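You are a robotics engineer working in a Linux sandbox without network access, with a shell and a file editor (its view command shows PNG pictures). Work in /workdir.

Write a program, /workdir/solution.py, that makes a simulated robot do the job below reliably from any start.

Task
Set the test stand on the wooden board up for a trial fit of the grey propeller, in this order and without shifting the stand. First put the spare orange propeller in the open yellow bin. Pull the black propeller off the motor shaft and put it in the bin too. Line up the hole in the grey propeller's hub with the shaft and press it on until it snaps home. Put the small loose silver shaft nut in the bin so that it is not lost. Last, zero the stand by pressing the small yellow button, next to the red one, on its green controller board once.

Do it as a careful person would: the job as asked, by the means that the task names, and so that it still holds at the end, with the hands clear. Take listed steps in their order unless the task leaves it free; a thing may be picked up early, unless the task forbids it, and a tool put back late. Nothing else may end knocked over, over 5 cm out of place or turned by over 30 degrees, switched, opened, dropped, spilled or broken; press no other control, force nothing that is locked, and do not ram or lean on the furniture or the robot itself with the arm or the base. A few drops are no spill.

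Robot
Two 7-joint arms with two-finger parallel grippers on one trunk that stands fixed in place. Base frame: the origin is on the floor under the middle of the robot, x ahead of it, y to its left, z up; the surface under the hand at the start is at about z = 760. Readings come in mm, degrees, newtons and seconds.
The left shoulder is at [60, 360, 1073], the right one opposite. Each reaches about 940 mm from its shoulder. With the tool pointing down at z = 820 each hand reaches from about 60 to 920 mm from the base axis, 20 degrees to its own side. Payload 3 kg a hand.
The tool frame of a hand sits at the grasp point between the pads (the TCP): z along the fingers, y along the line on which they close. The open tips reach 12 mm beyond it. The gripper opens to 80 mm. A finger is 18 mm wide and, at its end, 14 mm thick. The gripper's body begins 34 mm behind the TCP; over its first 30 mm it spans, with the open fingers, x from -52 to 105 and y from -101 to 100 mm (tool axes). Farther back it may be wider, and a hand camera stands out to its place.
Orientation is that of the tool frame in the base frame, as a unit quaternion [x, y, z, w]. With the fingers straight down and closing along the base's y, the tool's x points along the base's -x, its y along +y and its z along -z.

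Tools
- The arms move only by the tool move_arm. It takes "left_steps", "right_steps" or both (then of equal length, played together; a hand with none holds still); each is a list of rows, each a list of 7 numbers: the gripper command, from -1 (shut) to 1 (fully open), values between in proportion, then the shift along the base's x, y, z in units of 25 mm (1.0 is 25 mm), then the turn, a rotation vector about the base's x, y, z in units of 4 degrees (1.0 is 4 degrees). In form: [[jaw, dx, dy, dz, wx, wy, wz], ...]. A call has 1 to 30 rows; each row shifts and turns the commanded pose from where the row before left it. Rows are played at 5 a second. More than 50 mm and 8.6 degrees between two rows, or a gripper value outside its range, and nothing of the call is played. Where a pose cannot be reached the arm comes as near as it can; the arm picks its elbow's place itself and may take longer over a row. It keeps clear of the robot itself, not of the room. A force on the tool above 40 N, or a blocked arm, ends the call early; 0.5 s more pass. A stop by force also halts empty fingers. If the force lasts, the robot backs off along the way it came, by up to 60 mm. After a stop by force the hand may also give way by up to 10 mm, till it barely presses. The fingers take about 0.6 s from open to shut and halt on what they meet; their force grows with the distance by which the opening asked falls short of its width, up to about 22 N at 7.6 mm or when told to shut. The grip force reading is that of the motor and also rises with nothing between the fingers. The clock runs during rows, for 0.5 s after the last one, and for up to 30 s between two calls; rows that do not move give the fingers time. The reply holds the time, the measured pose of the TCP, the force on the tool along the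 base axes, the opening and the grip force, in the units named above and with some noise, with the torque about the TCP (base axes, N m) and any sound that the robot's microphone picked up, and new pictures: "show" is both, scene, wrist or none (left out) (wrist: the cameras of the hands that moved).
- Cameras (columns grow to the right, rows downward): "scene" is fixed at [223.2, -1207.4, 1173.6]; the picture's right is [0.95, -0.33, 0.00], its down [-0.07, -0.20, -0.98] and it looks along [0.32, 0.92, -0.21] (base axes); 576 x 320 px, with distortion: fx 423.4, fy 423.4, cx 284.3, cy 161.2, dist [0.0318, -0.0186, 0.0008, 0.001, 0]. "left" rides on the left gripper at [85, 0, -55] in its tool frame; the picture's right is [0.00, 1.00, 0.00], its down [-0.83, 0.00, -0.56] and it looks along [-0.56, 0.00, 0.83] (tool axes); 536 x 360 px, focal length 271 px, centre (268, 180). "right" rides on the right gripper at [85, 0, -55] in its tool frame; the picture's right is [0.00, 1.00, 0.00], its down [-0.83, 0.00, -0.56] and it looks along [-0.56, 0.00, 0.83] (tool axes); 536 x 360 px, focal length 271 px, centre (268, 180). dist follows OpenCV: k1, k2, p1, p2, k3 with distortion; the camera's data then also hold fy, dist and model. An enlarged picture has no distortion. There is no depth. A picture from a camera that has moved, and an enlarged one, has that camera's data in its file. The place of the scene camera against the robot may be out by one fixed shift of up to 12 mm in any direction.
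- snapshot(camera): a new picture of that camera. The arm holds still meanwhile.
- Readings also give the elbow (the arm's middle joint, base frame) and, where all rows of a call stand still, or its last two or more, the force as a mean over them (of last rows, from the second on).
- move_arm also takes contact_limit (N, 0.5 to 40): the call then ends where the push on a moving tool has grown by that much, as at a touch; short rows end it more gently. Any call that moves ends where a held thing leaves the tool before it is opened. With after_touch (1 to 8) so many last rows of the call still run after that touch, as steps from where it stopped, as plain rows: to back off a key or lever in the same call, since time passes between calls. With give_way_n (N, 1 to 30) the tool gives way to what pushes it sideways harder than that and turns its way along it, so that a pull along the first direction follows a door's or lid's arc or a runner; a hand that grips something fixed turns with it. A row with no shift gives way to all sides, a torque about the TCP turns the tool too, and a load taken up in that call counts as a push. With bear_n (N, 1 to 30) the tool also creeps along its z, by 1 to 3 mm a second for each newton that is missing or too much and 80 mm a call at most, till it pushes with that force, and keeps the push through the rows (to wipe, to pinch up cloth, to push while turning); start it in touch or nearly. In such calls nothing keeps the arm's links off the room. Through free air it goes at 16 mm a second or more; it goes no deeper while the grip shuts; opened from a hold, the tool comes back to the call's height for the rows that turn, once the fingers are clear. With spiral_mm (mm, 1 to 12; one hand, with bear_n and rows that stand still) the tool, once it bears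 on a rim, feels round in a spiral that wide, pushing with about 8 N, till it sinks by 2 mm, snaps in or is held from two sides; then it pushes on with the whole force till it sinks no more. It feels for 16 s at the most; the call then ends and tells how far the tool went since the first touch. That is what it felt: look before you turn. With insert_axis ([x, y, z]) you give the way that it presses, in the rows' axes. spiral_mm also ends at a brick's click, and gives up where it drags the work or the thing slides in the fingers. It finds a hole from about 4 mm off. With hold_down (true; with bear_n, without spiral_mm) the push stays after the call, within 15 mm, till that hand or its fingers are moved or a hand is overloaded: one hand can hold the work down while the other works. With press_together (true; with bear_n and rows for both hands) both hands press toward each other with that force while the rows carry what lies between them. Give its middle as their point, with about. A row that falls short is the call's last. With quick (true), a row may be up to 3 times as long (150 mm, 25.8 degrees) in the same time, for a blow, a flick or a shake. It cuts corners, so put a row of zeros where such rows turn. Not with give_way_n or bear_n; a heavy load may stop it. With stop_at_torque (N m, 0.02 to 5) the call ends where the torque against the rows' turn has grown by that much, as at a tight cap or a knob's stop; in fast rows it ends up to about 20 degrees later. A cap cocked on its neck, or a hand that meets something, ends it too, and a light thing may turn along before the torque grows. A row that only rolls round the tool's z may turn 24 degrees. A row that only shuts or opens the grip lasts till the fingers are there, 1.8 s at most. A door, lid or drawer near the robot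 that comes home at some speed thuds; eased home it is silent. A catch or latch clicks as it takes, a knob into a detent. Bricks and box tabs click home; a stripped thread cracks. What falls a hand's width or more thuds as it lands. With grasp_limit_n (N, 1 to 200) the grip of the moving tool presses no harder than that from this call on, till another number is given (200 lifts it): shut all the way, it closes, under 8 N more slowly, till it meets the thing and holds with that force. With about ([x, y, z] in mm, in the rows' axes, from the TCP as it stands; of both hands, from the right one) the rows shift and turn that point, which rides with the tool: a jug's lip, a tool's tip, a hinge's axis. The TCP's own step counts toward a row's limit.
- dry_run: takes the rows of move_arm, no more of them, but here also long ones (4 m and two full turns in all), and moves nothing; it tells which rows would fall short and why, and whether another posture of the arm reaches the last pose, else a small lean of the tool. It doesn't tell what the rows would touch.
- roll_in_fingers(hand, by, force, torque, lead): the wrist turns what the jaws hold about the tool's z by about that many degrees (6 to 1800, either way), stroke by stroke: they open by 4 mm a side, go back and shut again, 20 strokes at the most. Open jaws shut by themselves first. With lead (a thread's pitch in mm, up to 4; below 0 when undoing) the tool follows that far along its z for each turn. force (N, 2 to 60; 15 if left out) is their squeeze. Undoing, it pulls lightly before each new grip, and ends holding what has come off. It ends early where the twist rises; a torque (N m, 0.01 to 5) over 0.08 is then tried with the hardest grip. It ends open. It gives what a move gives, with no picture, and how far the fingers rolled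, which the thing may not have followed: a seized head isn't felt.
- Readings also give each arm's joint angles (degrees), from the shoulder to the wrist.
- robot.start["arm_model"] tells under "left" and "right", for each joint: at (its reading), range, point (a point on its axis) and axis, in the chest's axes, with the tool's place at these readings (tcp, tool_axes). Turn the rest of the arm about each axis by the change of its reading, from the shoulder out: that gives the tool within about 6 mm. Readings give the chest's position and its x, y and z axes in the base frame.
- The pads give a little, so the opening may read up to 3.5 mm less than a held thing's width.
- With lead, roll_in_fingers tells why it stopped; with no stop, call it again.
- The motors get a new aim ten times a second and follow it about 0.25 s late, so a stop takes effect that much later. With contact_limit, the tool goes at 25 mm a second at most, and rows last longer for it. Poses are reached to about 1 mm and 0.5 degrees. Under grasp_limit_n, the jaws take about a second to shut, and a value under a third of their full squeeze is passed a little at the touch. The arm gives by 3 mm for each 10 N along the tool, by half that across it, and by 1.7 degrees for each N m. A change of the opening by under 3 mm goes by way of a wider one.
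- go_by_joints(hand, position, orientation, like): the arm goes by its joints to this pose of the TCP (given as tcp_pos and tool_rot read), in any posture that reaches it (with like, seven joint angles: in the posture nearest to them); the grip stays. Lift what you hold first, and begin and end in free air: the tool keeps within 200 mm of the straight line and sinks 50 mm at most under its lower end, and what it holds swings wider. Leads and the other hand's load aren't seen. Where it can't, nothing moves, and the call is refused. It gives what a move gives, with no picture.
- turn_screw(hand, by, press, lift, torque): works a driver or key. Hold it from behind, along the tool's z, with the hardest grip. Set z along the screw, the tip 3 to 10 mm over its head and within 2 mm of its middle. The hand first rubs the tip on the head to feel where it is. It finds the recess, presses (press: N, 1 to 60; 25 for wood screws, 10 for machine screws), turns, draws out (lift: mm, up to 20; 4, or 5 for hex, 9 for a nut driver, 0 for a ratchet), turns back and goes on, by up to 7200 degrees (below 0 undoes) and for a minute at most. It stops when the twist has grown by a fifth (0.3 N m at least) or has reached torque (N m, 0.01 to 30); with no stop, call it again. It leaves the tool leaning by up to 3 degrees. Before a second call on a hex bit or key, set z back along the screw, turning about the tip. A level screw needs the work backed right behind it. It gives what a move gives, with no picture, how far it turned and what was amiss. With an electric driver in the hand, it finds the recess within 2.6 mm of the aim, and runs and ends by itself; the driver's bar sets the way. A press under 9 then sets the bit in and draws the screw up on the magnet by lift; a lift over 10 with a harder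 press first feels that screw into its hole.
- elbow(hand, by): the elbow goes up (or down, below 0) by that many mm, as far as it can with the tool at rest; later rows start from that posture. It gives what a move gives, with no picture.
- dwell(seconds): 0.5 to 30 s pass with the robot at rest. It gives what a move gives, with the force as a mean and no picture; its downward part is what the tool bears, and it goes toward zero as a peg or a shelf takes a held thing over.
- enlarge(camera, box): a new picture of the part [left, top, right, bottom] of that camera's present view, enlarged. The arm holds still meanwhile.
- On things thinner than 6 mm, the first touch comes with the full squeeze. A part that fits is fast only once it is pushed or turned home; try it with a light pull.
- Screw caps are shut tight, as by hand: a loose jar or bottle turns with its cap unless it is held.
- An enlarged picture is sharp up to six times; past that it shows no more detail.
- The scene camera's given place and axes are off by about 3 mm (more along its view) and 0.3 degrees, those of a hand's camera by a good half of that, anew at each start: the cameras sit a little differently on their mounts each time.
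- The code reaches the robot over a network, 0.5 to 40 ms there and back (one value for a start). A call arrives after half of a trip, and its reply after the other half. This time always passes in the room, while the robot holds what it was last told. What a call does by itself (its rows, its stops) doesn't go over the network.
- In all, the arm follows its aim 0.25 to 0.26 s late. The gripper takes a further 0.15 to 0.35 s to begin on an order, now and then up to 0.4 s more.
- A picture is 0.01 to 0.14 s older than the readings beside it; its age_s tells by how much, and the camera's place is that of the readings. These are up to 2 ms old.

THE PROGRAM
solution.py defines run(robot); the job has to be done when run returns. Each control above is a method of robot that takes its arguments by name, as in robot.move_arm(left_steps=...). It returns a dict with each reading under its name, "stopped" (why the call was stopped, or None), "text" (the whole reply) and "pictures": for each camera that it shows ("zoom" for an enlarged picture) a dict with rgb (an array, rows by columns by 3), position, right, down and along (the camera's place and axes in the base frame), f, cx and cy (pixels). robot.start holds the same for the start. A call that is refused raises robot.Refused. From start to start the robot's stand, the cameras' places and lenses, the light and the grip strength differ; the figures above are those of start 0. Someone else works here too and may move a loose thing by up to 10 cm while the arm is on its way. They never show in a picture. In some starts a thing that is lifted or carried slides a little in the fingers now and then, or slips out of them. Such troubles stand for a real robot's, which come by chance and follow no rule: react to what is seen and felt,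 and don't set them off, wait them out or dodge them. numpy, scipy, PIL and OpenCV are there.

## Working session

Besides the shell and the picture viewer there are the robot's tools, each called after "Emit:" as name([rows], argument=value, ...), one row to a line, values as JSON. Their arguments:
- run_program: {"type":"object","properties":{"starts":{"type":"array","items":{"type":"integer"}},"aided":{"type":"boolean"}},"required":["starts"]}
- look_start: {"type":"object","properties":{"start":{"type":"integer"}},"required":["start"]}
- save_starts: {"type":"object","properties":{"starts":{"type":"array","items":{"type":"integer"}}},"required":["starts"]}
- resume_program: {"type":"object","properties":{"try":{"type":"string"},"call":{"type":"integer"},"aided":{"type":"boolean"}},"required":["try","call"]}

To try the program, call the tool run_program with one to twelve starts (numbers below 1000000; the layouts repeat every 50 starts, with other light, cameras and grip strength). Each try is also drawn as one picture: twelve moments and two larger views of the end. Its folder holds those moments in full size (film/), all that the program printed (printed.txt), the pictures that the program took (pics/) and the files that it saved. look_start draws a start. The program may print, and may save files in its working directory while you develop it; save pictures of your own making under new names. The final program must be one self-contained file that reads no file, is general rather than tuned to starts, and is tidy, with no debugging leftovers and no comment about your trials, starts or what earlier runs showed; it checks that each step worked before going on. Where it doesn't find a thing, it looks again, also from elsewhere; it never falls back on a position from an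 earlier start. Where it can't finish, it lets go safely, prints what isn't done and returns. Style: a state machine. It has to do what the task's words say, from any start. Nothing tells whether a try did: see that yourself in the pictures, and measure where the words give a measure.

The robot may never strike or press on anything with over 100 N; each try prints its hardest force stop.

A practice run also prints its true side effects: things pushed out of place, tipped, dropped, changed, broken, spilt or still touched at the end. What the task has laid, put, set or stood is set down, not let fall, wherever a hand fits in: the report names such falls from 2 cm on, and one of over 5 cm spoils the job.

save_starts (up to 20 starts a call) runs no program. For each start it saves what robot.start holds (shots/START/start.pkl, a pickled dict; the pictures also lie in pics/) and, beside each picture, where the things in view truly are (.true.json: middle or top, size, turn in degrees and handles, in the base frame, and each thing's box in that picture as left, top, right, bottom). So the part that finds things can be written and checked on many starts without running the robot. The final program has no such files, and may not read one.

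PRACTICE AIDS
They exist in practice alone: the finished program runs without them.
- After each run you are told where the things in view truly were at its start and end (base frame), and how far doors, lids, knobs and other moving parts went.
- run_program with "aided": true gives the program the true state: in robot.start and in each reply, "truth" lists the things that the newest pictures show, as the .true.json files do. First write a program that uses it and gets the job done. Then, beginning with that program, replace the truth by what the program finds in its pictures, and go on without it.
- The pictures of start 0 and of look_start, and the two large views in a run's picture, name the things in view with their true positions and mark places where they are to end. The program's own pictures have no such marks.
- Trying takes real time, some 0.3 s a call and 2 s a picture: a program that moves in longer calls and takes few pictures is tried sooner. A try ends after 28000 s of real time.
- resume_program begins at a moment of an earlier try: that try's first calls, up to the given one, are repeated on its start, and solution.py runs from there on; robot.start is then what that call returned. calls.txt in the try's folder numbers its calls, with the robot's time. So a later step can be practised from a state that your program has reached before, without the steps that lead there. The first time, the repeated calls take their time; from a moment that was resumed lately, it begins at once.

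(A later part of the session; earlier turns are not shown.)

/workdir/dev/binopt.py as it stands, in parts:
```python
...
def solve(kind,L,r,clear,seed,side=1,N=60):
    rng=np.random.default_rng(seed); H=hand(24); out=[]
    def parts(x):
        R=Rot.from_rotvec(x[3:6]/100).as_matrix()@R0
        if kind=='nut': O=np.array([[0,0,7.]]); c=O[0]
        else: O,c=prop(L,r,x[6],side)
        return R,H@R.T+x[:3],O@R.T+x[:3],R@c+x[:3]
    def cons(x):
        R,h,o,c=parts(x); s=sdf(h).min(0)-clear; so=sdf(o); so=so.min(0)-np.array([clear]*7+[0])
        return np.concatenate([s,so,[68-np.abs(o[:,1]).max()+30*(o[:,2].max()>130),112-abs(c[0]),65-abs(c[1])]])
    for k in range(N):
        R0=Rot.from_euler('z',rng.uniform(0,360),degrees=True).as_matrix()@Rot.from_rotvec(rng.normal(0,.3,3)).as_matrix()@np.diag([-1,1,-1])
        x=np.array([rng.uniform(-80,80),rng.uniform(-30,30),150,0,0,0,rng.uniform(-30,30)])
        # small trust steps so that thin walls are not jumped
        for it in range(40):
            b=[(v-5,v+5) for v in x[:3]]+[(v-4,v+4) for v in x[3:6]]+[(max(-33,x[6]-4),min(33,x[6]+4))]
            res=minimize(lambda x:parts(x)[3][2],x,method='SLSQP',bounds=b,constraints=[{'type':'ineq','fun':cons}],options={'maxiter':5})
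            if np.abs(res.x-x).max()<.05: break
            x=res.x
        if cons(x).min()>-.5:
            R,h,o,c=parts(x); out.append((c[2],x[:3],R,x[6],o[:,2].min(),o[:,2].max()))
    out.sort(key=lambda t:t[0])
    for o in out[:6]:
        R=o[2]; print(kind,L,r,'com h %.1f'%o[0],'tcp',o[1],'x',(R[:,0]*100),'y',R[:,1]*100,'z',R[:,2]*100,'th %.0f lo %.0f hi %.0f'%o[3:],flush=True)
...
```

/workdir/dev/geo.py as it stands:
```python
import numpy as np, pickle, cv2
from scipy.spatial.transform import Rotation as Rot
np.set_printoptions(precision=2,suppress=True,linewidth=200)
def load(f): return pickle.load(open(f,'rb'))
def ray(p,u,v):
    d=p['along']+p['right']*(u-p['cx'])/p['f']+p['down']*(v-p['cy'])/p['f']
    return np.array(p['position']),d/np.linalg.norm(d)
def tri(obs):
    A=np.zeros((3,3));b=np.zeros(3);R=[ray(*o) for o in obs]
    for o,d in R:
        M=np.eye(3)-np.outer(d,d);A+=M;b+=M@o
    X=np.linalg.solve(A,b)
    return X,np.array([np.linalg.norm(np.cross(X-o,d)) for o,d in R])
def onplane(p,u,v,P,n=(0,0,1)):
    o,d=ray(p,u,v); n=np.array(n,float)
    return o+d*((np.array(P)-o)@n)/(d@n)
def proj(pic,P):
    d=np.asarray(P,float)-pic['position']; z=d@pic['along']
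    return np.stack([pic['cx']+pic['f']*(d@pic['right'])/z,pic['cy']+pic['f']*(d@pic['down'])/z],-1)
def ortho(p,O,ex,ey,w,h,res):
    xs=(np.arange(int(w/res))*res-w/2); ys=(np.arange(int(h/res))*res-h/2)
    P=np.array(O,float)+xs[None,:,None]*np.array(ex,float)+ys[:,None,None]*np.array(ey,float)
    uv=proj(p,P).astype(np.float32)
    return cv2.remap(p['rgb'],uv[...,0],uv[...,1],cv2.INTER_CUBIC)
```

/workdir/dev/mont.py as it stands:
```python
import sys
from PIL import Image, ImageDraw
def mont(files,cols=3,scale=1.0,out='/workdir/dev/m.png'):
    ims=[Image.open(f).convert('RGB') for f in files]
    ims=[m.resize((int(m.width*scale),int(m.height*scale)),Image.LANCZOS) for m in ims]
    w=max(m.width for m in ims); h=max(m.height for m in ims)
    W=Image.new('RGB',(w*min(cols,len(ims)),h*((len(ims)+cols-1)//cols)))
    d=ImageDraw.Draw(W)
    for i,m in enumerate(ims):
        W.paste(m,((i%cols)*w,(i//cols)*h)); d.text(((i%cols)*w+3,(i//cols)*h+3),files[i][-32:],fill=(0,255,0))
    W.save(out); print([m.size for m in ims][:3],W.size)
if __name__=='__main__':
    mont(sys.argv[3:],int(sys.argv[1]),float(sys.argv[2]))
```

View /workdir/dev/m.png

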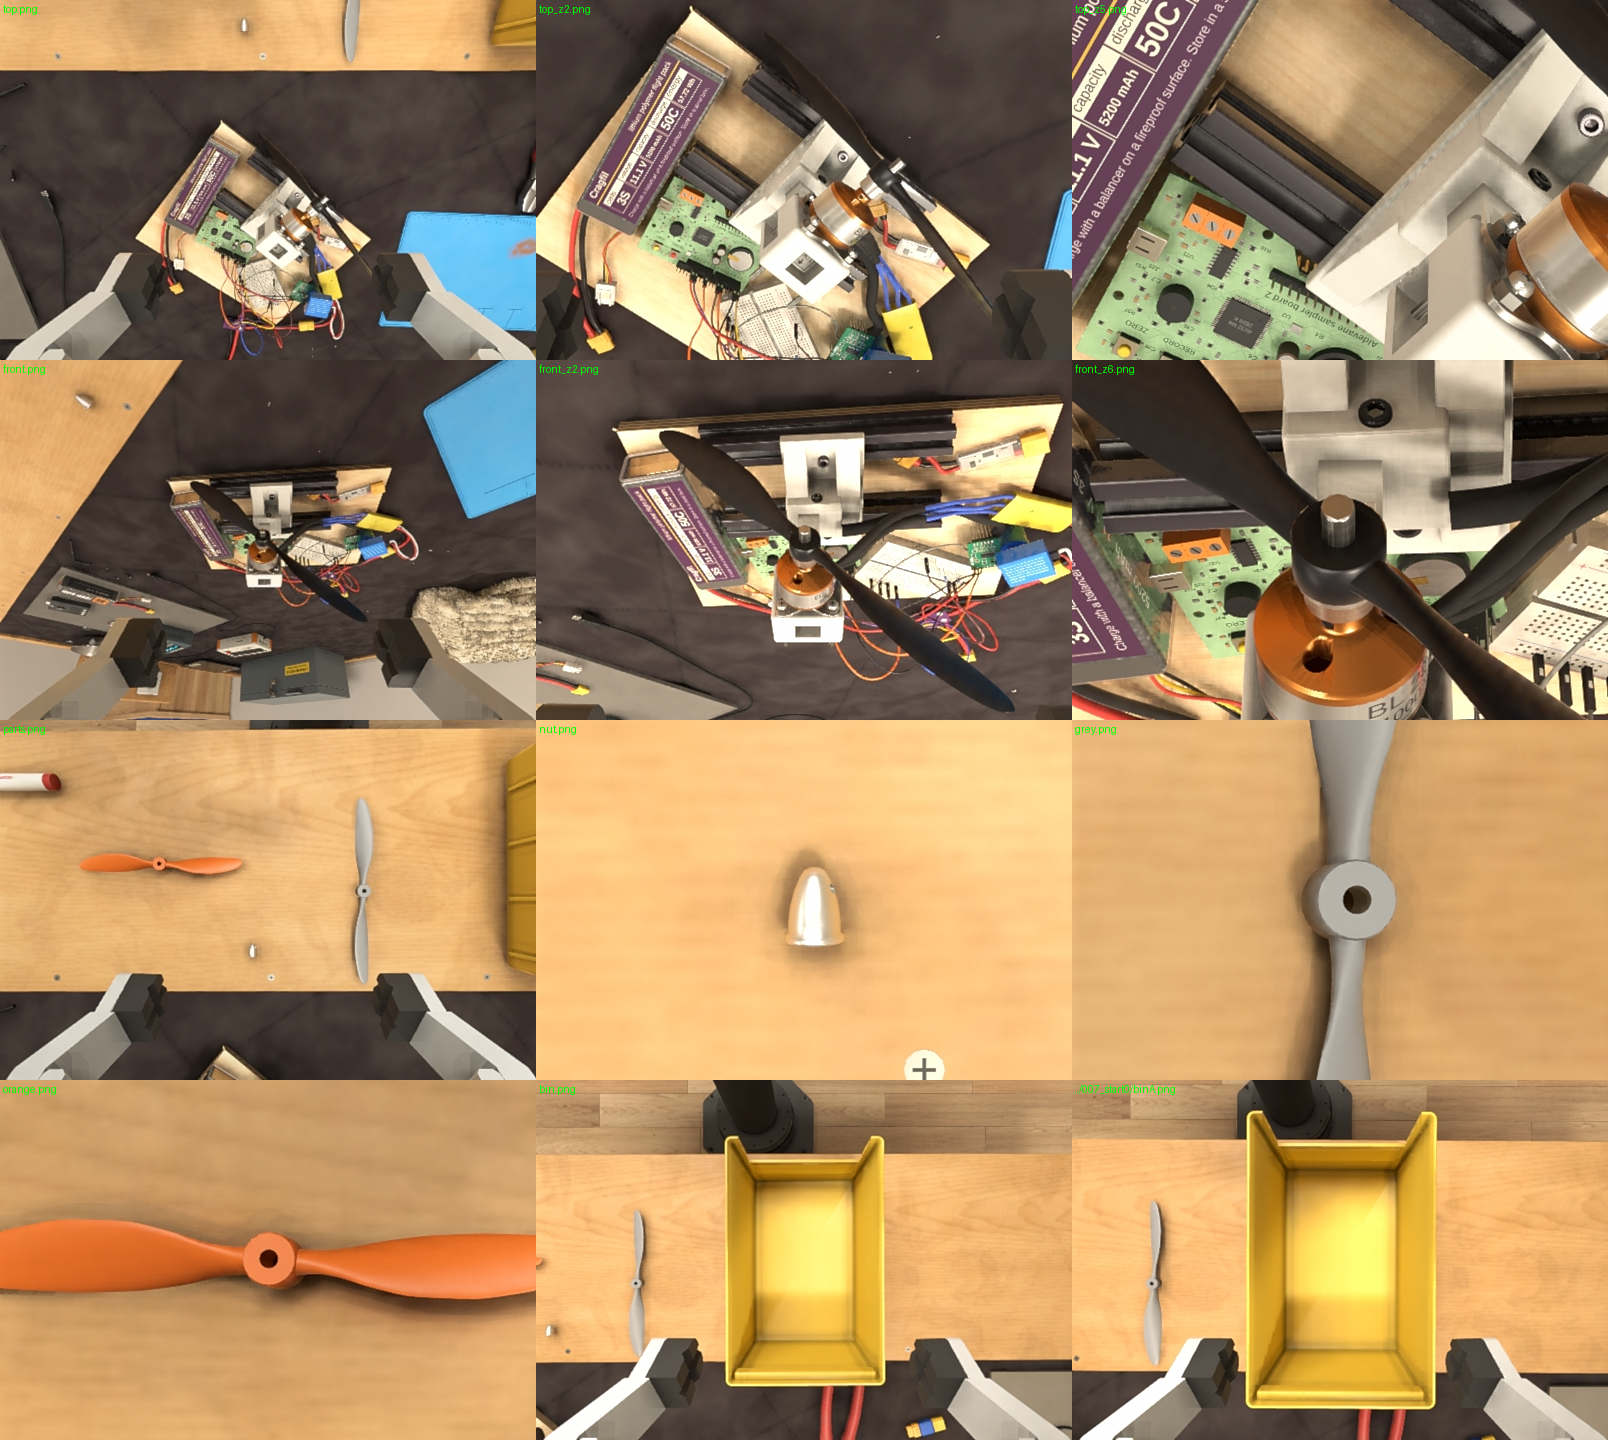

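```bash
cd /workdir; python3 dev/mont.py 4 0.75 $(for s in 0 1 2 3 4 5 6 7 8 9; do echo shots/$s/pics/000_left.png shots/$s/pics/000_right.png; done); cat shots/3/pics/000_left.json; python3 -c "
import pickle
s=pickle.load(open('shots/3/start.pkl','rb'))
print(s.keys()); print(s['arm_model']); print({k:v for k,v in s['pictures']['left'].items() if k!='rgb'})"
```

```text
[(402, 270), (402, 270), (402, 270)] (1608, 1350)
{"position": [440.6, 208.7, 1249.3], "right": [-0.0001, 1.0, -0.0015], "down": [0.8263, 0.0009, 0.5633], "along": [0.5633, -0.0012, -0.8263], "f": 270.8, "cx": 268.0, "cy": 180.0, "age_s": 0.131}dict_keys(['stopped', 'text', 't', 'left_tcp_pos', 'left_tool_rot', 'left_contact_force', 'left_ft_torque', 'left_gripper_width', 'left_finger_force', 'left_joint angles', 'left_elbow', 'right_tcp_pos', 'right_tool_rot', 'right_contact_force', 'right_ft_torque', 'right_gripper_width', 'right_finger_force', 'right_joint angles', 'right_elbow', 'chest position', 'chest axes', 'pictures', 'arm_model'])
{'left': {'at': [8.23, -13.16, 8.59, 114.86, 1.99, 78.17, 16.19], 'range': [[-164.0, 164.0], [-99.0, 99.0], [-164.0, 164.0], [6.0, 174.0], [-164.0, 164.0], [-33.0, 179.0], [-209.0, 119.0]], 'point': [[60.0, 360.0, 0.0], [60.0, 360.0, 0.0], [-11.2, 370.3, 307.7], [65.6, 346.7, 326.3], [442.0, 234.5, 328.2], [442.0, 234.5, 328.2], [526.5, 210.0, 221.2]], 'axis': [[0.0, 0.0, -1.0], [0.1432, 0.9897, 0.0], [0.2254, -0.0326, -0.9737], [0.2855, 0.9578, 0.034], [-0.9399, 0.2729, 0.2051], [0.2788, 0.9603, 0.0001], [0.0001, -0.0001, 1.0]], 'slides': [False, False, False, False, False, False, False], 'tcp': [526.5, 210.0, 121.2], 'tool_axes': [[-1.0, 0.0, 0.0001], [0.0, 1.0, 0.0001], [-0.0001, 0.0001, -1.0]]}, 'right': {'at': [4.29, -14.85, 4.0, 122.65, 1.08, 72.16, 7.83], 'range':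 [[-164.0, 164.0], [-99.0, 99.0], [-164.0, 164.0], [6.0, 174.0], [-164.0, 164.0], [-33.0, 179.0], [-209.0, 119.0]], 'point': [[60.0, -360.0, 0.0], [60.0, -360.0, 0.0], [-20.8, -366.1, 305.4], [58.1, -354.4, 326.5], [445.1, -299.6, 287.4], [445.1, -299.6, 287.4], [532.3, -287.6, 180.4]], 'axis': [[0.0, 0.0, 1.0], [-0.0748, 0.9972, 0.0], [-0.2556, -0.0192, 0.9666], [-0.1419, 0.9897, -0.0179], [0.9431, 0.1297, -0.3063], [-0.1362, 0.9907, 0.0001], [0.0, 0.0001, -1.0]], 'slides': [False, False, False, False, False, False, False], 'tcp': [532.3, -287.6, 80.4], 'tool_axes': [[-1.0, 0.0001, 0.0], [0.0001, 1.0, 0.0001], [0.0, 0.0001, -1.0]]}}
{'position': array([ 440.6,  208.7, 1249.3]), 'right': array([-1.0e-04,  1.0e+00, -1.5e-03]), 'down': array([0.8263, 0.0009, 0.5633]), 'along': array([ 0.5633, -0.0012, -0.8263]), 'f': 270.8, 'cx': 268.0, 'cy': 180.0, 'age_s': 0.131}
```

View /workdir/dev/m.png

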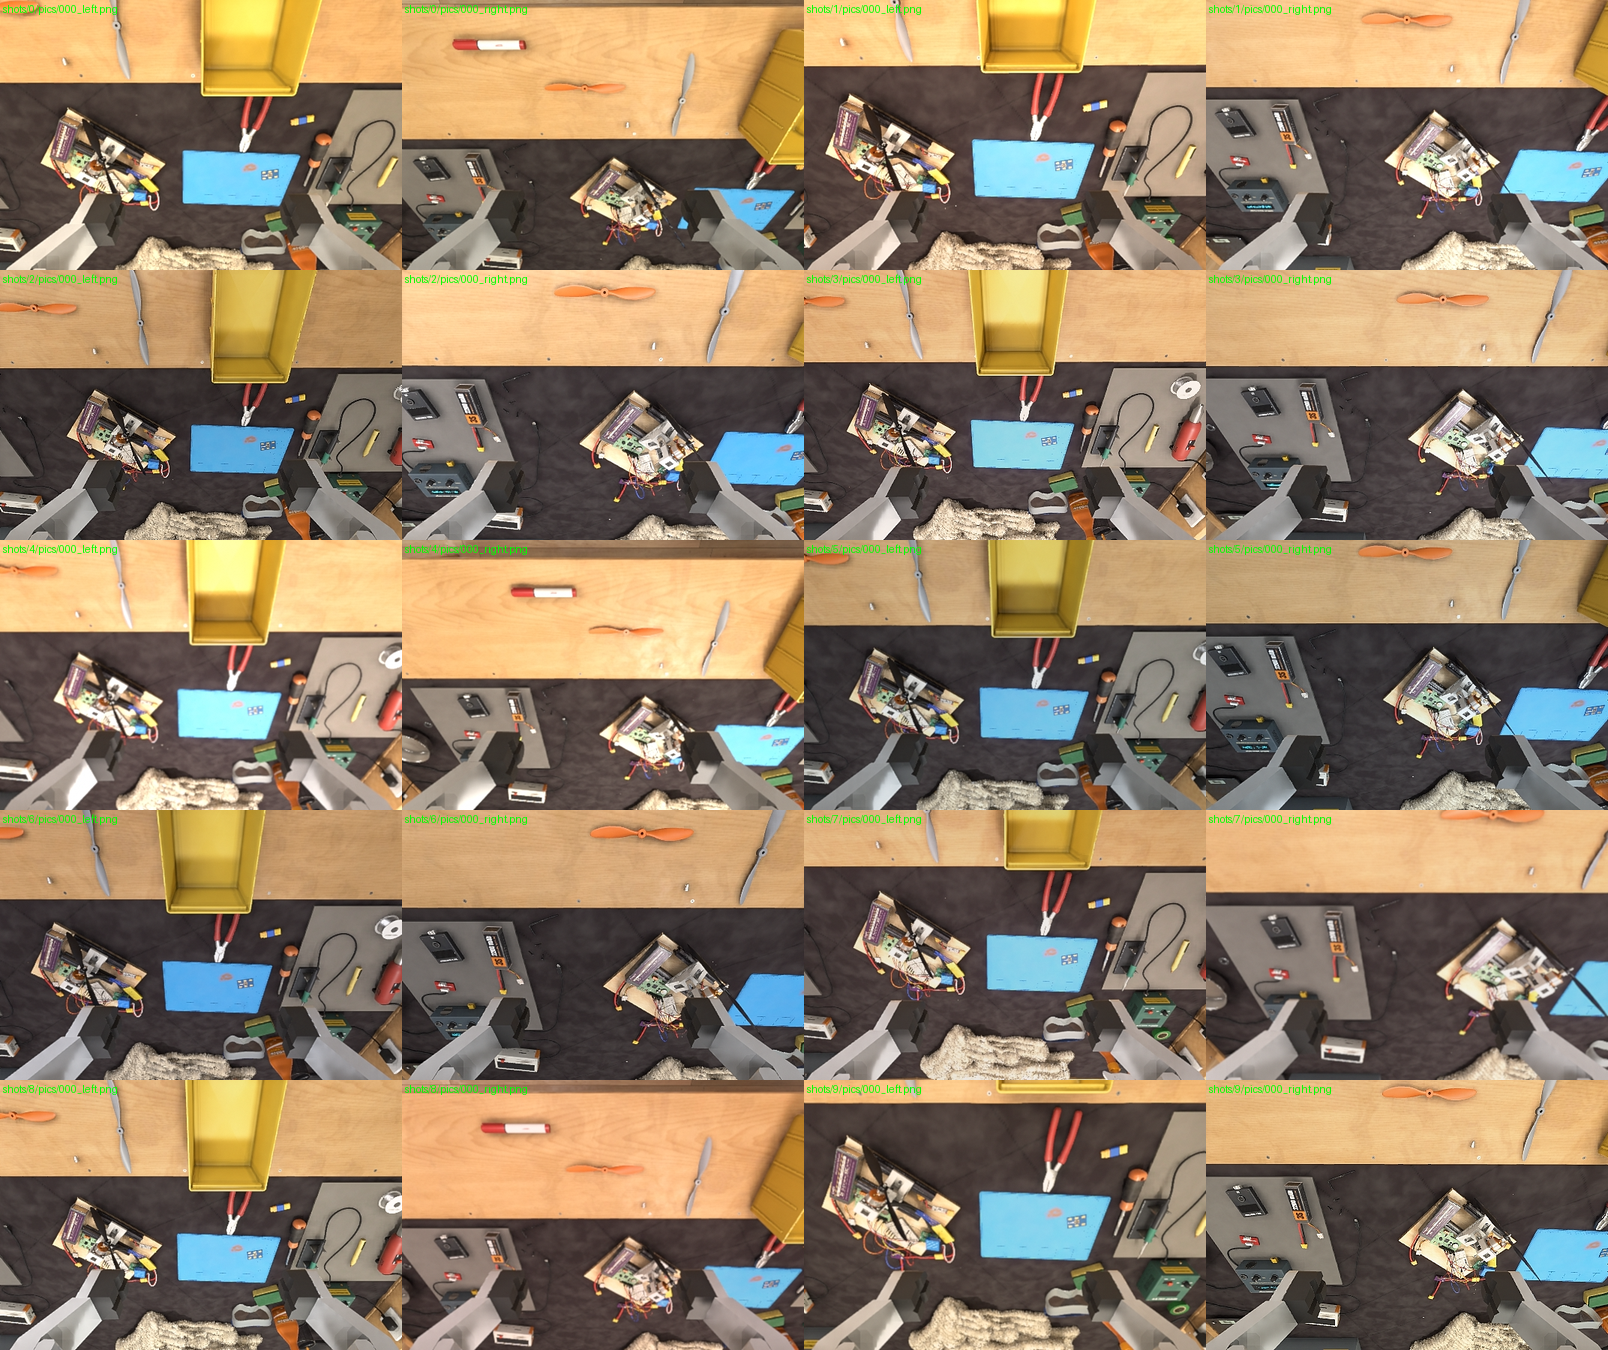

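```bash
cd /workdir; cat > dev/camerr.py <<'E'
import sys; sys.path.insert(0,'dev')
from geo import *
tiles=[]
for s in range(20):
    st=load(f'shots/{s}/start.pkl')
    for h in('left','right'):
        p=st['pictures'][h]; R=Rot.from_quat(st[h+'_tool_rot']).as_matrix(); t=np.array(st[h+'_tcp_pos'])
        print(s,h,R.T@(p['position']-t),np.round(R.T@p['along']*1000),np.round(R.T@p['right']*1000),p['f'],p['cx'],p['cy'],st[h+'_gripper_width'])
        im=p['rgb'][240:330,90:180].astype(float); im=np.clip((im/255)**.5*255,0,255).astype(np.uint8)
        im=cv2.resize(im,None,fx=2,fy=2,interpolation=cv2.INTER_CUBIC)
        im[::40,:]=(0,255,0); im[:,::40]=(0,255,0)
        tiles.append(im)
M=np.vstack([np.hstack(tiles[i:i+8]) for i in range(0,40,8)])
cv2.imwrite('dev/m.png',M[:,:,::-1])
E
python3 dev/camerr.py
```

```text
0 left [ 85.3  -1.5 -54.9] [-562.   -0.  827.] [  -1. 1000.   -0.] 270.8 268.0 180.0 80.2
0 right [ 85.2   0.1 -54.3] [-562.   -0.  827.] [  -1. 1000.   -0.] 270.8 268.0 180.0 80.0
1 left [ 85.7  -1.1 -54.9] [-563.    0.  826.] [   0. 1000.   -0.] 270.8 268.0 180.0 80.1
1 right [ 85.2   0.4 -54.3] [-563.    0.  827.] [  -0. 1000.   -1.] 270.8 268.0 180.0 80.0
2 left [ 83.8   0.3 -55.2] [-562.   -1.  827.] [   0. 1000.    2.] 270.8 268.0 180.0 80.0
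2 right [ 85.2  -0.2 -54.1] [-562.   -1.  827.] [  -0. 1000.    1.] 270.8 268.0 180.0 79.8
3 left [ 85.9  -1.4 -54.9] [-563.   -1.  826.] [   0. 1000.    2.] 270.8 268.0 180.0 79.8
3 right [ 85.1   0.2 -54.4] [-563.   -1.  826.] [  -0. 1000.    1.] 270.8 268.0 180.0 80.3
4 left [ 85.6  -1.  -55.1] [-562.    1.  827.] [   0. 1000.   -1.] 270.8 268.0 180.0 79.8
4 right [ 85.1   0.4 -54.2] [-562.    1.  827.] [   0. 1000.   -1.] 270.8 268.0 180.0 79.8
5 left [ 84.2  -0.7 -54.9] [-562.   -2.  827.] [  -0. 1000.    2.] 270.8 268.0 180.0 79.8
5 right [ 85.7   0.2 -54.4] [-562.   -1.  827.] [   0. 1000.    1.] 270.8 268.0 180.0 80.0
6 left [ 83.9   1.  -55.3] [-562.   -1.  827.] [  -1. 1000.    1.] 270.8 268.0 180.0 80.0
6 right [ 85.3  -0.2 -54.3] [-562.   -1.  827.] [  -1. 1000.    1.] 270.8 268.0 180.0 80.1
7 left [ 84.4  -1.7 -55.2] [-562.    0.  827.] [   0. 1000.   -0.] 270.8 268.0 180.0 80.0
7 right [ 85.6   0.  -53.9] [-562.    0.  827.] [   0. 1000.    0.] 270.8 268.0 180.0 80.0
8 left [ 86.1   0.1 -55.1] [-562.   -2.  827.] [  -2. 1000.    1.] 270.8 268.0 180.0 80.0
8 right [ 84.8   0.  -54.5] [-562.   -2.  827.] [  -2. 1000.    0.] 270.8 268.0 180.0 79.6
9 left [ 83.6  -0.4 -55.2] [-562.   -0.  827.] [  -1. 1000.   -0.] 270.8 268.0 180.0 79.8
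9 right [ 85.8  -0.1 -54.3] [-561.   -1.  828.] [  -1. 1000.    0.] 270.8 268.0 180.0 79.6
10 left [ 86.2   0.3 -55.2] [-562.   -1.  827.] [  -1. 1000.    0.] 270.8 268.0 180.0 80.3
10 right [ 84.7   0.2 -54.5] [-562.   -1.  827.] [  -1. 1000.    1.] 270.8 268.0 180.0 79.9
11 left [ 84.4   1.1 -55.2] [-562.   -0.  827.] [   0. 1000.    0.] 270.8 268.0 180.0 80.0
11 right [ 85.3  -0.1 -54.2] [-562.   -0.  827.] [   0. 1000.    0.] 270.8 268.0 180.0 79.9
12 left [ 83.9  -0.8 -55.2] [-561.    1.  828.] [   1. 1000.   -1.] 270.8 268.0 180.0 80.1
12 right [ 85.7  -0.2 -54.3] [-561.    2.  828.] [   1. 1000.   -1.] 270.8 268.0 180.0 80.1
13 left [ 86.4  -0.4 -54.9] [-563.   -0.  826.] [  -0. 1000.    0.] 270.8 268.0 180.0 80.0
13 right [ 84.9   0.2 -54.2] [-564.    0.  826.] [  -0. 1000.   -0.] 270.8 268.0 180.0 79.8
14 left [ 85.1  -1.4 -55.4] [-563.    0.  827.] [   0. 1000.   -0.] 270.8 268.0 180.0 80.0
14 right [ 85.9   0.2 -54.1] [-563.    0.  827.] [   0. 1000.   -1.] 270.8 268.0 180.0 79.6
15 left [ 86.7   1.1 -55.1] [-562.   -0.  827.] [   1. 1000.    1.] 270.8 268.0 180.0 79.8
15 right [ 84.6   0.4 -54.4] [-562.   -0.  827.] [   0. 1000.    1.] 270.8 268.0 180.0 80.1
16 left [ 85.8   1.1 -55. ] [-562.   -1.  827.] [  -0. 1000.    1.] 270.8 268.0 180.0 79.9
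16 right [ 84.6   0.1 -54.2] [-562.   -1.  827.] [  -0. 1000.    1.] 270.8 268.0 180.0 79.8
17 left [ 84.5  -1.  -55.1] [-563.   -1.  827.] [  -1. 1000.    0.] 270.8 268.0 180.0 80.2
17 right [ 85.4   0.  -54.5] [-563.   -0.  827.] [  -1. 1000.    0.] 270.8 268.0 180.0 79.9
18 left [ 84.3   0.6 -55.2] [-562.    0.  827.] [   0. 1000.   -1.] 270.8 268.0 180.0 80.2
18 right [ 85.3  -0.2 -54.3] [-562.    0.  827.] [  -0. 1000.   -0.] 270.8 268.0 180.0 80.2
19 left [ 85.1  -1.2 -54.9] [-562.   -2.  827.] [  -2. 1000.    1.] 270.8 268.0 180.0 80.0
19 right [ 85.2   0.4 -54.3] [-563.   -2.  826.] [  -2. 1000.    1.] 270.8 268.0 180.0 80.1
```

View /workdir/dev/m.png

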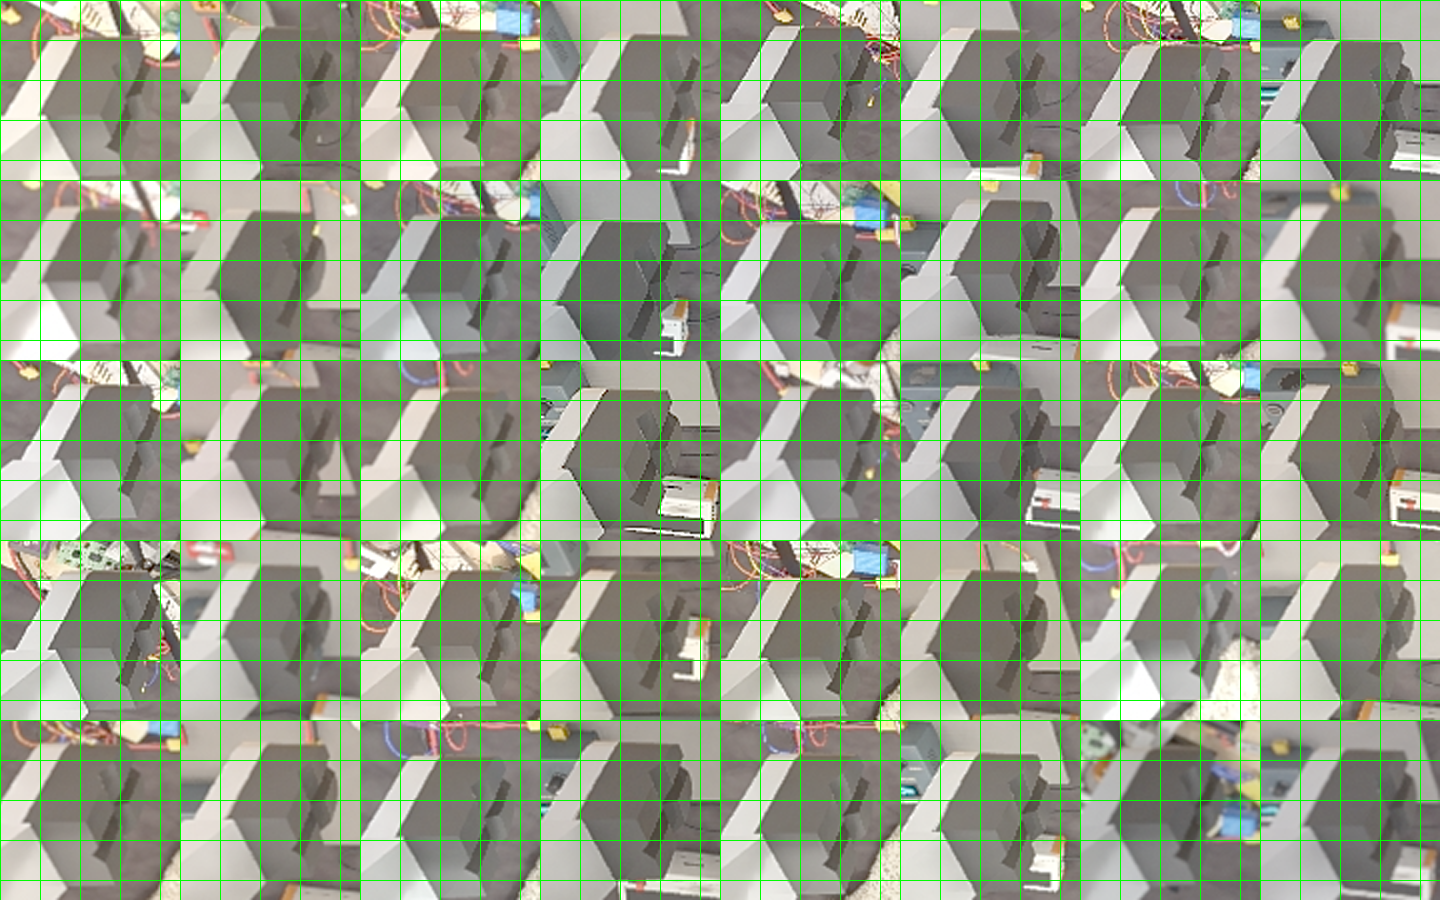

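```bash
cd /workdir; cat > dev/camerr2.py <<'E'
import sys,glob; sys.path.insert(0,'dev')
from geo import *
for f in sorted(glob.glob('runs/00[456]_start0/*.pkl')+glob.glob('runs/012*/*.pkl')):
    p=load(f); r=p['read']
    if p['f']>272: continue
    for h in('left','right'):
        R=Rot.from_quat(r[h+'_tool_rot']).as_matrix(); t=np.array(r[h+'_tcp_pos'])
        e=R.T@(p['position']-t)-[85,0,-55]
        if np.linalg.norm(e)<10:
            print(f[5:],h,t,'tool',e,'base',R@e,np.round(R.T@p['along']*1000),np.round(R.T@p['right']*1000))
E
python3 dev/camerr2.py; head -30 runs/012_start0/calls.txt
```

```text
004_start0/bin.pkl left [ 589.6  178.8 1047. ] tool [ 0.18 -1.36  0.03] base [-0.17 -1.36  0.07] [-561.    0.  828.] [  -1. 1000.   -1.]
004_start0/front.pkl left [742.1 -23.2 998.9] tool [-0.6  -0.85  0.41] base [-0.09 -1.1  -0.19] [-561.    0.  828.] [   1. 1000.    0.]
004_start0/parts.pkl right [ 628.5 -151.7  966.3] tool [-0.29  0.26  0.63] base [-0.12  0.26 -0.68] [-561.    1.  828.] [  -1. 1000.   -1.]
004_start0/top.pkl right [ 765.7 -144.1 1032.1] tool [0.18 0.51 1.05] base [-0.41  0.51 -0.98] [-561.   -1.  828.] [  -1. 1000.    0.]
005_start0/b0.pkl right [ 829.  -260.8  929. ] tool [0.54 0.5  0.62] base [-0.36  0.5  -0.73] [-562.   -1.  827.] [  -2. 1000.   -0.]
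005_start0/b1.pkl right [ 861.8 -298.5  901.7] tool [0.51 0.56 0.86] base [-0.43  0.37 -1.  ] [-563.   -0.  827.] [  -1. 1000.   -1.]
005_start0/b2.pkl right [ 829.8 -350.7  829.9] tool [0.49 0.25 0.56] base [-0.16  0.2  -0.74] [-563.   -1.  827.] [  -1. 1000.    0.]
005_start0/bin1.pkl left [411.7 178.7 997.4] tool [ 0.02 -1.08 -0.51] base [-0.11 -1.08  0.5 ] [-561.   -1.  828.] [  -1. 1000.    0.]
005_start0/bin2.pkl right [548.7 -78.5 969.1] tool [0.13 0.01 0.99] base [-0.01  0.38 -0.92] [-562.   -0.  827.] [  -1. 1000.   -0.]
005_start0/closed.pkl right [ 552.8 -195.7  997.7] tool [-0.09  0.08  0.67] base [ 0.09  0.08 -0.67] [-562.   -1.  827.] [  -1. 1000.    1.]
005_start0/hand_front.pkl left [ 552.9   59.7 1059.8] tool [-0.91  0.02  1.15] base [ 0.02 -1.46  0.11] [-562.   -2.  827.] [  -1. 1000.    2.]
005_start0/hand_side.pkl left [ 553.2   59.1 1060. ] tool [-0.66 -0.16  1.32] base [-0.16 -1.46 -0.19] [-562.   -2.  827.] [  -1. 1000.    2.]
005_start0/side.pkl right [ 687.7 -224.7  972.7] tool [0.28 0.   0.35] base [-0.02 -0.02 -0.45] [-562.    0.  827.] [   1. 1000.    0.]
006_start0/k0.pkl left [773.7 -61.  877.8] tool [-0.25 -1.16  1.36] base [ 0.15 -1.72  0.52] [-560.   -2.  828.] [  -1. 1000.    1.]
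006_start0/k1.pkl left [806.5 -90.  875.2] tool [ 0.27 -1.02  0.93] base [-0.36 -1.34  0.25] [-561.    0.  828.] [   1. 1000.    0.]
006_start0/o0.pkl right [ 550.8 -267.8  832.1] tool [-0.35  0.    0.94] base [ 0.    0.34 -0.94] [-564.    1.  826.] [  -0. 1000.   -1.]
006_start0/o1.pkl right [ 549.6 -271.   773.3] tool [-0.18  0.57  0.6 ] base [-0.57  0.19 -0.6 ] [-563.    0.  827.] [  -1. 1000.   -1.]
006_start0/o2.pkl right [552.4 176.5 963.5] tool [0.11 0.31 0.77] base [-0.11  0.31 -0.77] [-562.   -2.  828.] [  -2. 1000.    0.]
006_start0/o3.pkl right [550.3 179.9 857.9] tool [0.51 0.16 0.57] base [-0.51  0.16 -0.57] [-562.   -0.  827.] [  -1. 1000.   -0.]
006_start0/o4.pkl right [548.4 178.9 998.9] tool [0.21 0.16 0.97] base [-0.21  0.16 -0.97] [-562.   -0.  827.] [   0. 1000.   -0.]
012_start0/g2.pkl left [581.2 -53.3 975.2] tool [ 0.47 -0.96  0.51] base [-0.68 -0.96 -0.15] [-563.   -1.  827.] [  -2. 1000.   -0.]
012_start4/g2.pkl left [579.5 -50.3 974.9] tool [ 0.27 -0.89  0.22] base [-0.36 -0.89 -0.02] [-562.    2.  827.] [   2. 1000.   -1.]
1 2.0 s move_arm
2 4.7 s move_arm
3 6.2 s move_arm
4 7.6 s move_arm
5 8.7 s move_arm
6 9.4 s move_arm
7 10.2 s move_arm
8 12.3 s move_arm
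9 12.3 s enlarge
10 15.1 s move_arm
11 16.4 s move_arm
12 19.7 s move_arm
13 21.7 s move_arm
14 23.9 s move_arm
15 25.6 s move_arm
16 27.4 s move_arm
17 30.3 s move_arm
18 32.2 s move_arm
19 33.0 s move_arm
20 33.8 s move_arm
21 34.6 s move_arm
22 35.3 s move_arm
23 36.0 s move_arm
24 38.2 s move_arm
25 39.2 s move_arm
26 39.9 s move_arm
27 40.6 s move_arm
28 42.5 s move_arm
29 42.6 s enlarge
30 44.5 s move_arm
```

```bash
cd /workdir; sed -i 's/rng.uniform(-30,30)\])$/rng.uniform(-30,30)])/' dev/binopt.py; (OMP_NUM_THREADS=1 timeout 550 python3 dev/binopt.py prop 215 91 6 -1 40 > dev/o1.txt &  OMP_NUM_THREADS=1 timeout 550 python3 dev/binopt.py prop 215 91 6 1 40 > dev/o2.txt; wait); cat dev/o1.txt dev/o2.txt
```

```text
prop 215.0 91.0 com h 50.4 tcp [-90.7   2.7  97.1] x [-94.5  32.4  -4.3] y [32.3 94.6  1. ] z [  4.4  -0.5 -99.9] th -28 lo 3 hi 98
prop 215.0 91.0 com h 50.4 tcp [70.1 27.8 97. ] x [88.  47.6  0. ] y [ 47.6 -88.    0. ] z [   0.   -0. -100.] th -25 lo 3 hi 98
prop 215.0 91.0 com h 50.4 tcp [73.  27.6 97. ] x [89.  45.6 -0. ] y [ 45.6 -89.    0. ] z [  -0.   -0. -100.] th -25 lo 3 hi 98
prop 215.0 91.0 com h 50.8 tcp [-75.5  28.   97.5] x [-88.2  47.    3.6] y [47.  88.2  0.1] z [ -3.1   1.8 -99.9] th -23 lo 3 hi 98
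prop 215.0 91.0 com h 78.6 tcp [-24.9  10.8  97.8] x [ 97.7 -21.4  -0.2] y [-21.4 -97.7  -0.9] z [   0.     0.9 -100. ] th -7 lo 63 hi 94
prop 215.0 91.0 com h 78.6 tcp [-24.8  -3.1  98. ] x [ 97.7 -21.    2.9] y [-21.  -97.8  -0.8] z [   3.     0.1 -100. ] th -6 lo 63 hi 94
prop 215.0 91.0 com h 39.8 tcp [-84.6  29.7  76.4] x [ 83.2 -54.  -12.6] y [-54.5 -75.5 -36.5] z [ 10.2  37.2 -92.3] th 13 lo 3 hi 77
prop 215.0 91.0 com h 46.9 tcp [-91.5 -27.   90. ] x [ 83.3  52.8 -16.2] y [ 55.  -82.2  14.6] z [ -5.6 -21.1 -97.6] th 14 lo 3 hi 91
prop 215.0 91.0 com h 50.4 tcp [-59.9  18.1  97. ] x [ 94.  -34.2   0. ] y [-34.2 -94.    0. ] z [   0.   -0. -100.] th 25 lo 3 hi 98
prop 215.0 91.0 com h 50.4 tcp [-58.7  25.6  97. ] x [ 93.2 -36.3  -0. ] y [-36.3 -93.2  -0. ] z [   0.    0. -100.] th 25 lo 3 hi 98
prop 215.0 91.0 com h 50.4 tcp [ 72.9 -21.1  97. ] x [-91.4  40.5   0. ] y [40.5 91.4  0. ] z [  -0.    0. -100.] th 25 lo 3 hi 98
prop 215.0 91.0 com h 50.4 tcp [-80.3 -27.6  97. ] x [89.5 44.5  0. ] y [ 44.5 -89.5  -0. ] z [   0.    0. -100.] th 25 lo 3 hi 98
```

```bash
cd /workdir; cat > dev/ik.py <<'E'
import numpy as np, pickle, math
from scipy.spatial.transform import Rotation as Rot
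from scipy.optimize import least_squares
np.set_printoptions(precision=1,suppress=True,linewidth=200)
AM=pickle.load(open('/workdir/shots/3/start.pkl','rb'))['arm_model']
CH=np.array([0,0,1073.1])
DOWN = np.array([[-1.,0,0],[0,1,0],[0,0,-1]])
def unit(v):
    v=np.asarray(v,float); return v/np.linalg.norm(v)
def rod(a,t):
    K=np.array([[0,-a[2],a[1]],[a[2],0,-a[0]],[-a[1],a[0],0]]); return np.eye(3)+math.sin(t)*K+(1-math.cos(t))*K@K
def rot(axis,deg): return rod(unit(axis),math.radians(deg))
def frame(z,x):
    z=unit(z); x=np.asarray(x,float); x=unit(x-z*(np.dot(x,z))); return np.column_stack([x,np.cross(z,x),z])
def fk(h,q):
    m=AM[h]; R=np.eye(3); t=np.zeros(3); pts=[]; ax=[]
    for i in range(7):
        p=np.array(m['point'][i]); a=unit(m['axis'][i]); pts.append(R@p+t+CH); ax.append(R@a)
        Q=rod(a,math.radians(q[i]-m['at'][i])); t=t+R@(p-Q@p); R=R@Q
    return R@np.array(m['tcp'])+t+CH, R@np.array(m['tool_axes']).T, np.array(pts), np.array(ax)
def ik(h,p,R,q=None,it=150):
    m=AM[h]; lo,hi=np.array(m['range']).T; q=np.array(m['at'] if q is None else q,float)
    p0,R0,_,_=fk(h,q); w=Rot.from_matrix(R@R0.T).as_rotvec()
    rest=np.array([10,0,5,110,0,75,0.])
    for k in range(it):
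        s=min(1,(k+1)/(it*.5)); pt=p0+(p-p0)*s; Rt=Rot.from_rotvec(w*s).as_matrix()@R0
        t,Q,P,A=fk(h,q)
        J=np.vstack([np.cross(A,t-P).T/200,A.T]); e=np.r_[(pt-t)/200,Rot.from_matrix(Rt@Q.T).as_rotvec()]
        Ji=J.T@np.linalg.inv(J@J.T+1e-3*np.eye(6))
        mid=(lo+hi)/2; u=(q-mid)/((hi-lo)/2)
        z=-0.15*u**7-0.02*np.radians(q-rest)*[1,0,1,0,.3,0,0]
        q=np.clip(q+np.degrees(Ji@e+(np.eye(7)-Ji@J)@z),lo,hi)
    t,Q,P,A=fk(h,q)
    return q,np.linalg.norm(t-p)+np.degrees(Rot.from_matrix(R@Q.T).magnitude()),np.minimum(q-lo,hi-q).min(),P
def show(h,p,R,tag='',q=None):
    q,e,m,P=ik(h,np.array(p,float),R,q); print(tag,h,np.array(p,float),'q',np.round(q).astype(int),'err %.1f margin %.0f'%(e,m),'elbow',P[3],'wrist',P[4]); return q
if __name__=='__main__':
    show('left',[621.6,105.7,1133.6],DOWN)
    for x in(400,550):
      for y in(-150,0):
        show('left',[x,y,850],rot([1,0,0],-45)@DOWN); show('right',[x+70,y,850],rot([1,0,0],45)@DOWN)
E
python3 dev/ik.py
```

```text
 left [ 621.6  105.7 1133.6] q [15 10 10 96 -2 74 26] err 0.0 margin 78 elbow [ 187.7  310.3 1369.6] wrist [ 542.2  143.7 1340.6]
 left [ 400. -150.  850.] q [ 30  30  28 120 102  14 -48] err 0.0 margin 47 elbow [ 231.9  215.8 1310.4] wrist [ 341.3  -50.  1042.7]
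 right [ 470. -150.  850.] q [ 10  12   7 144  81  41 -55] err 0.0 margin 30 elbow [ 201.8 -323.2 1364.9] wrist [ 419.6 -245.3 1047.4]
 left [400.   0. 850.] q [ 23  15  19 141 103  28 -56] err 0.0 margin 33 elbow [ 191.6  273.6 1359.3] wrist [ 351.    94.7 1048. ]
 right [470.   0. 850.] q [ 18  21  19 132  91  29 -49] err 0.0 margin 42 elbow [ 226.8 -276.4 1341.1] wrist [ 411.9  -99.6 1043.1]
 left [ 550. -150.  850.] q [ 18  43  31 104  61  17 -20] err 0.0 margin 50 elbow [ 301.   238.5 1257. ] wrist [ 467.2  -24.7 1017.4]
 right [ 620. -150.  850.] q [  4  29   9 118  65  45 -41] err 0.0 margin 56 elbow [ 282.3 -332.  1310.7] wrist [ 553.8 -255.3 1037.4]
 left [550.   0. 850.] q [ 13  29  19 121  76  31 -39] err 0.0 margin 53 elbow [ 267.1  282.9 1313.6] wrist [ 481.9  107.  1035.7]
 right [620.   0. 850.] q [ 11  36  19 109  64  33 -30] err 0.0 margin 63 elbow [ 300.2 -288.3 1282.3] wrist [ 544.1 -114.8 1027.9]
```

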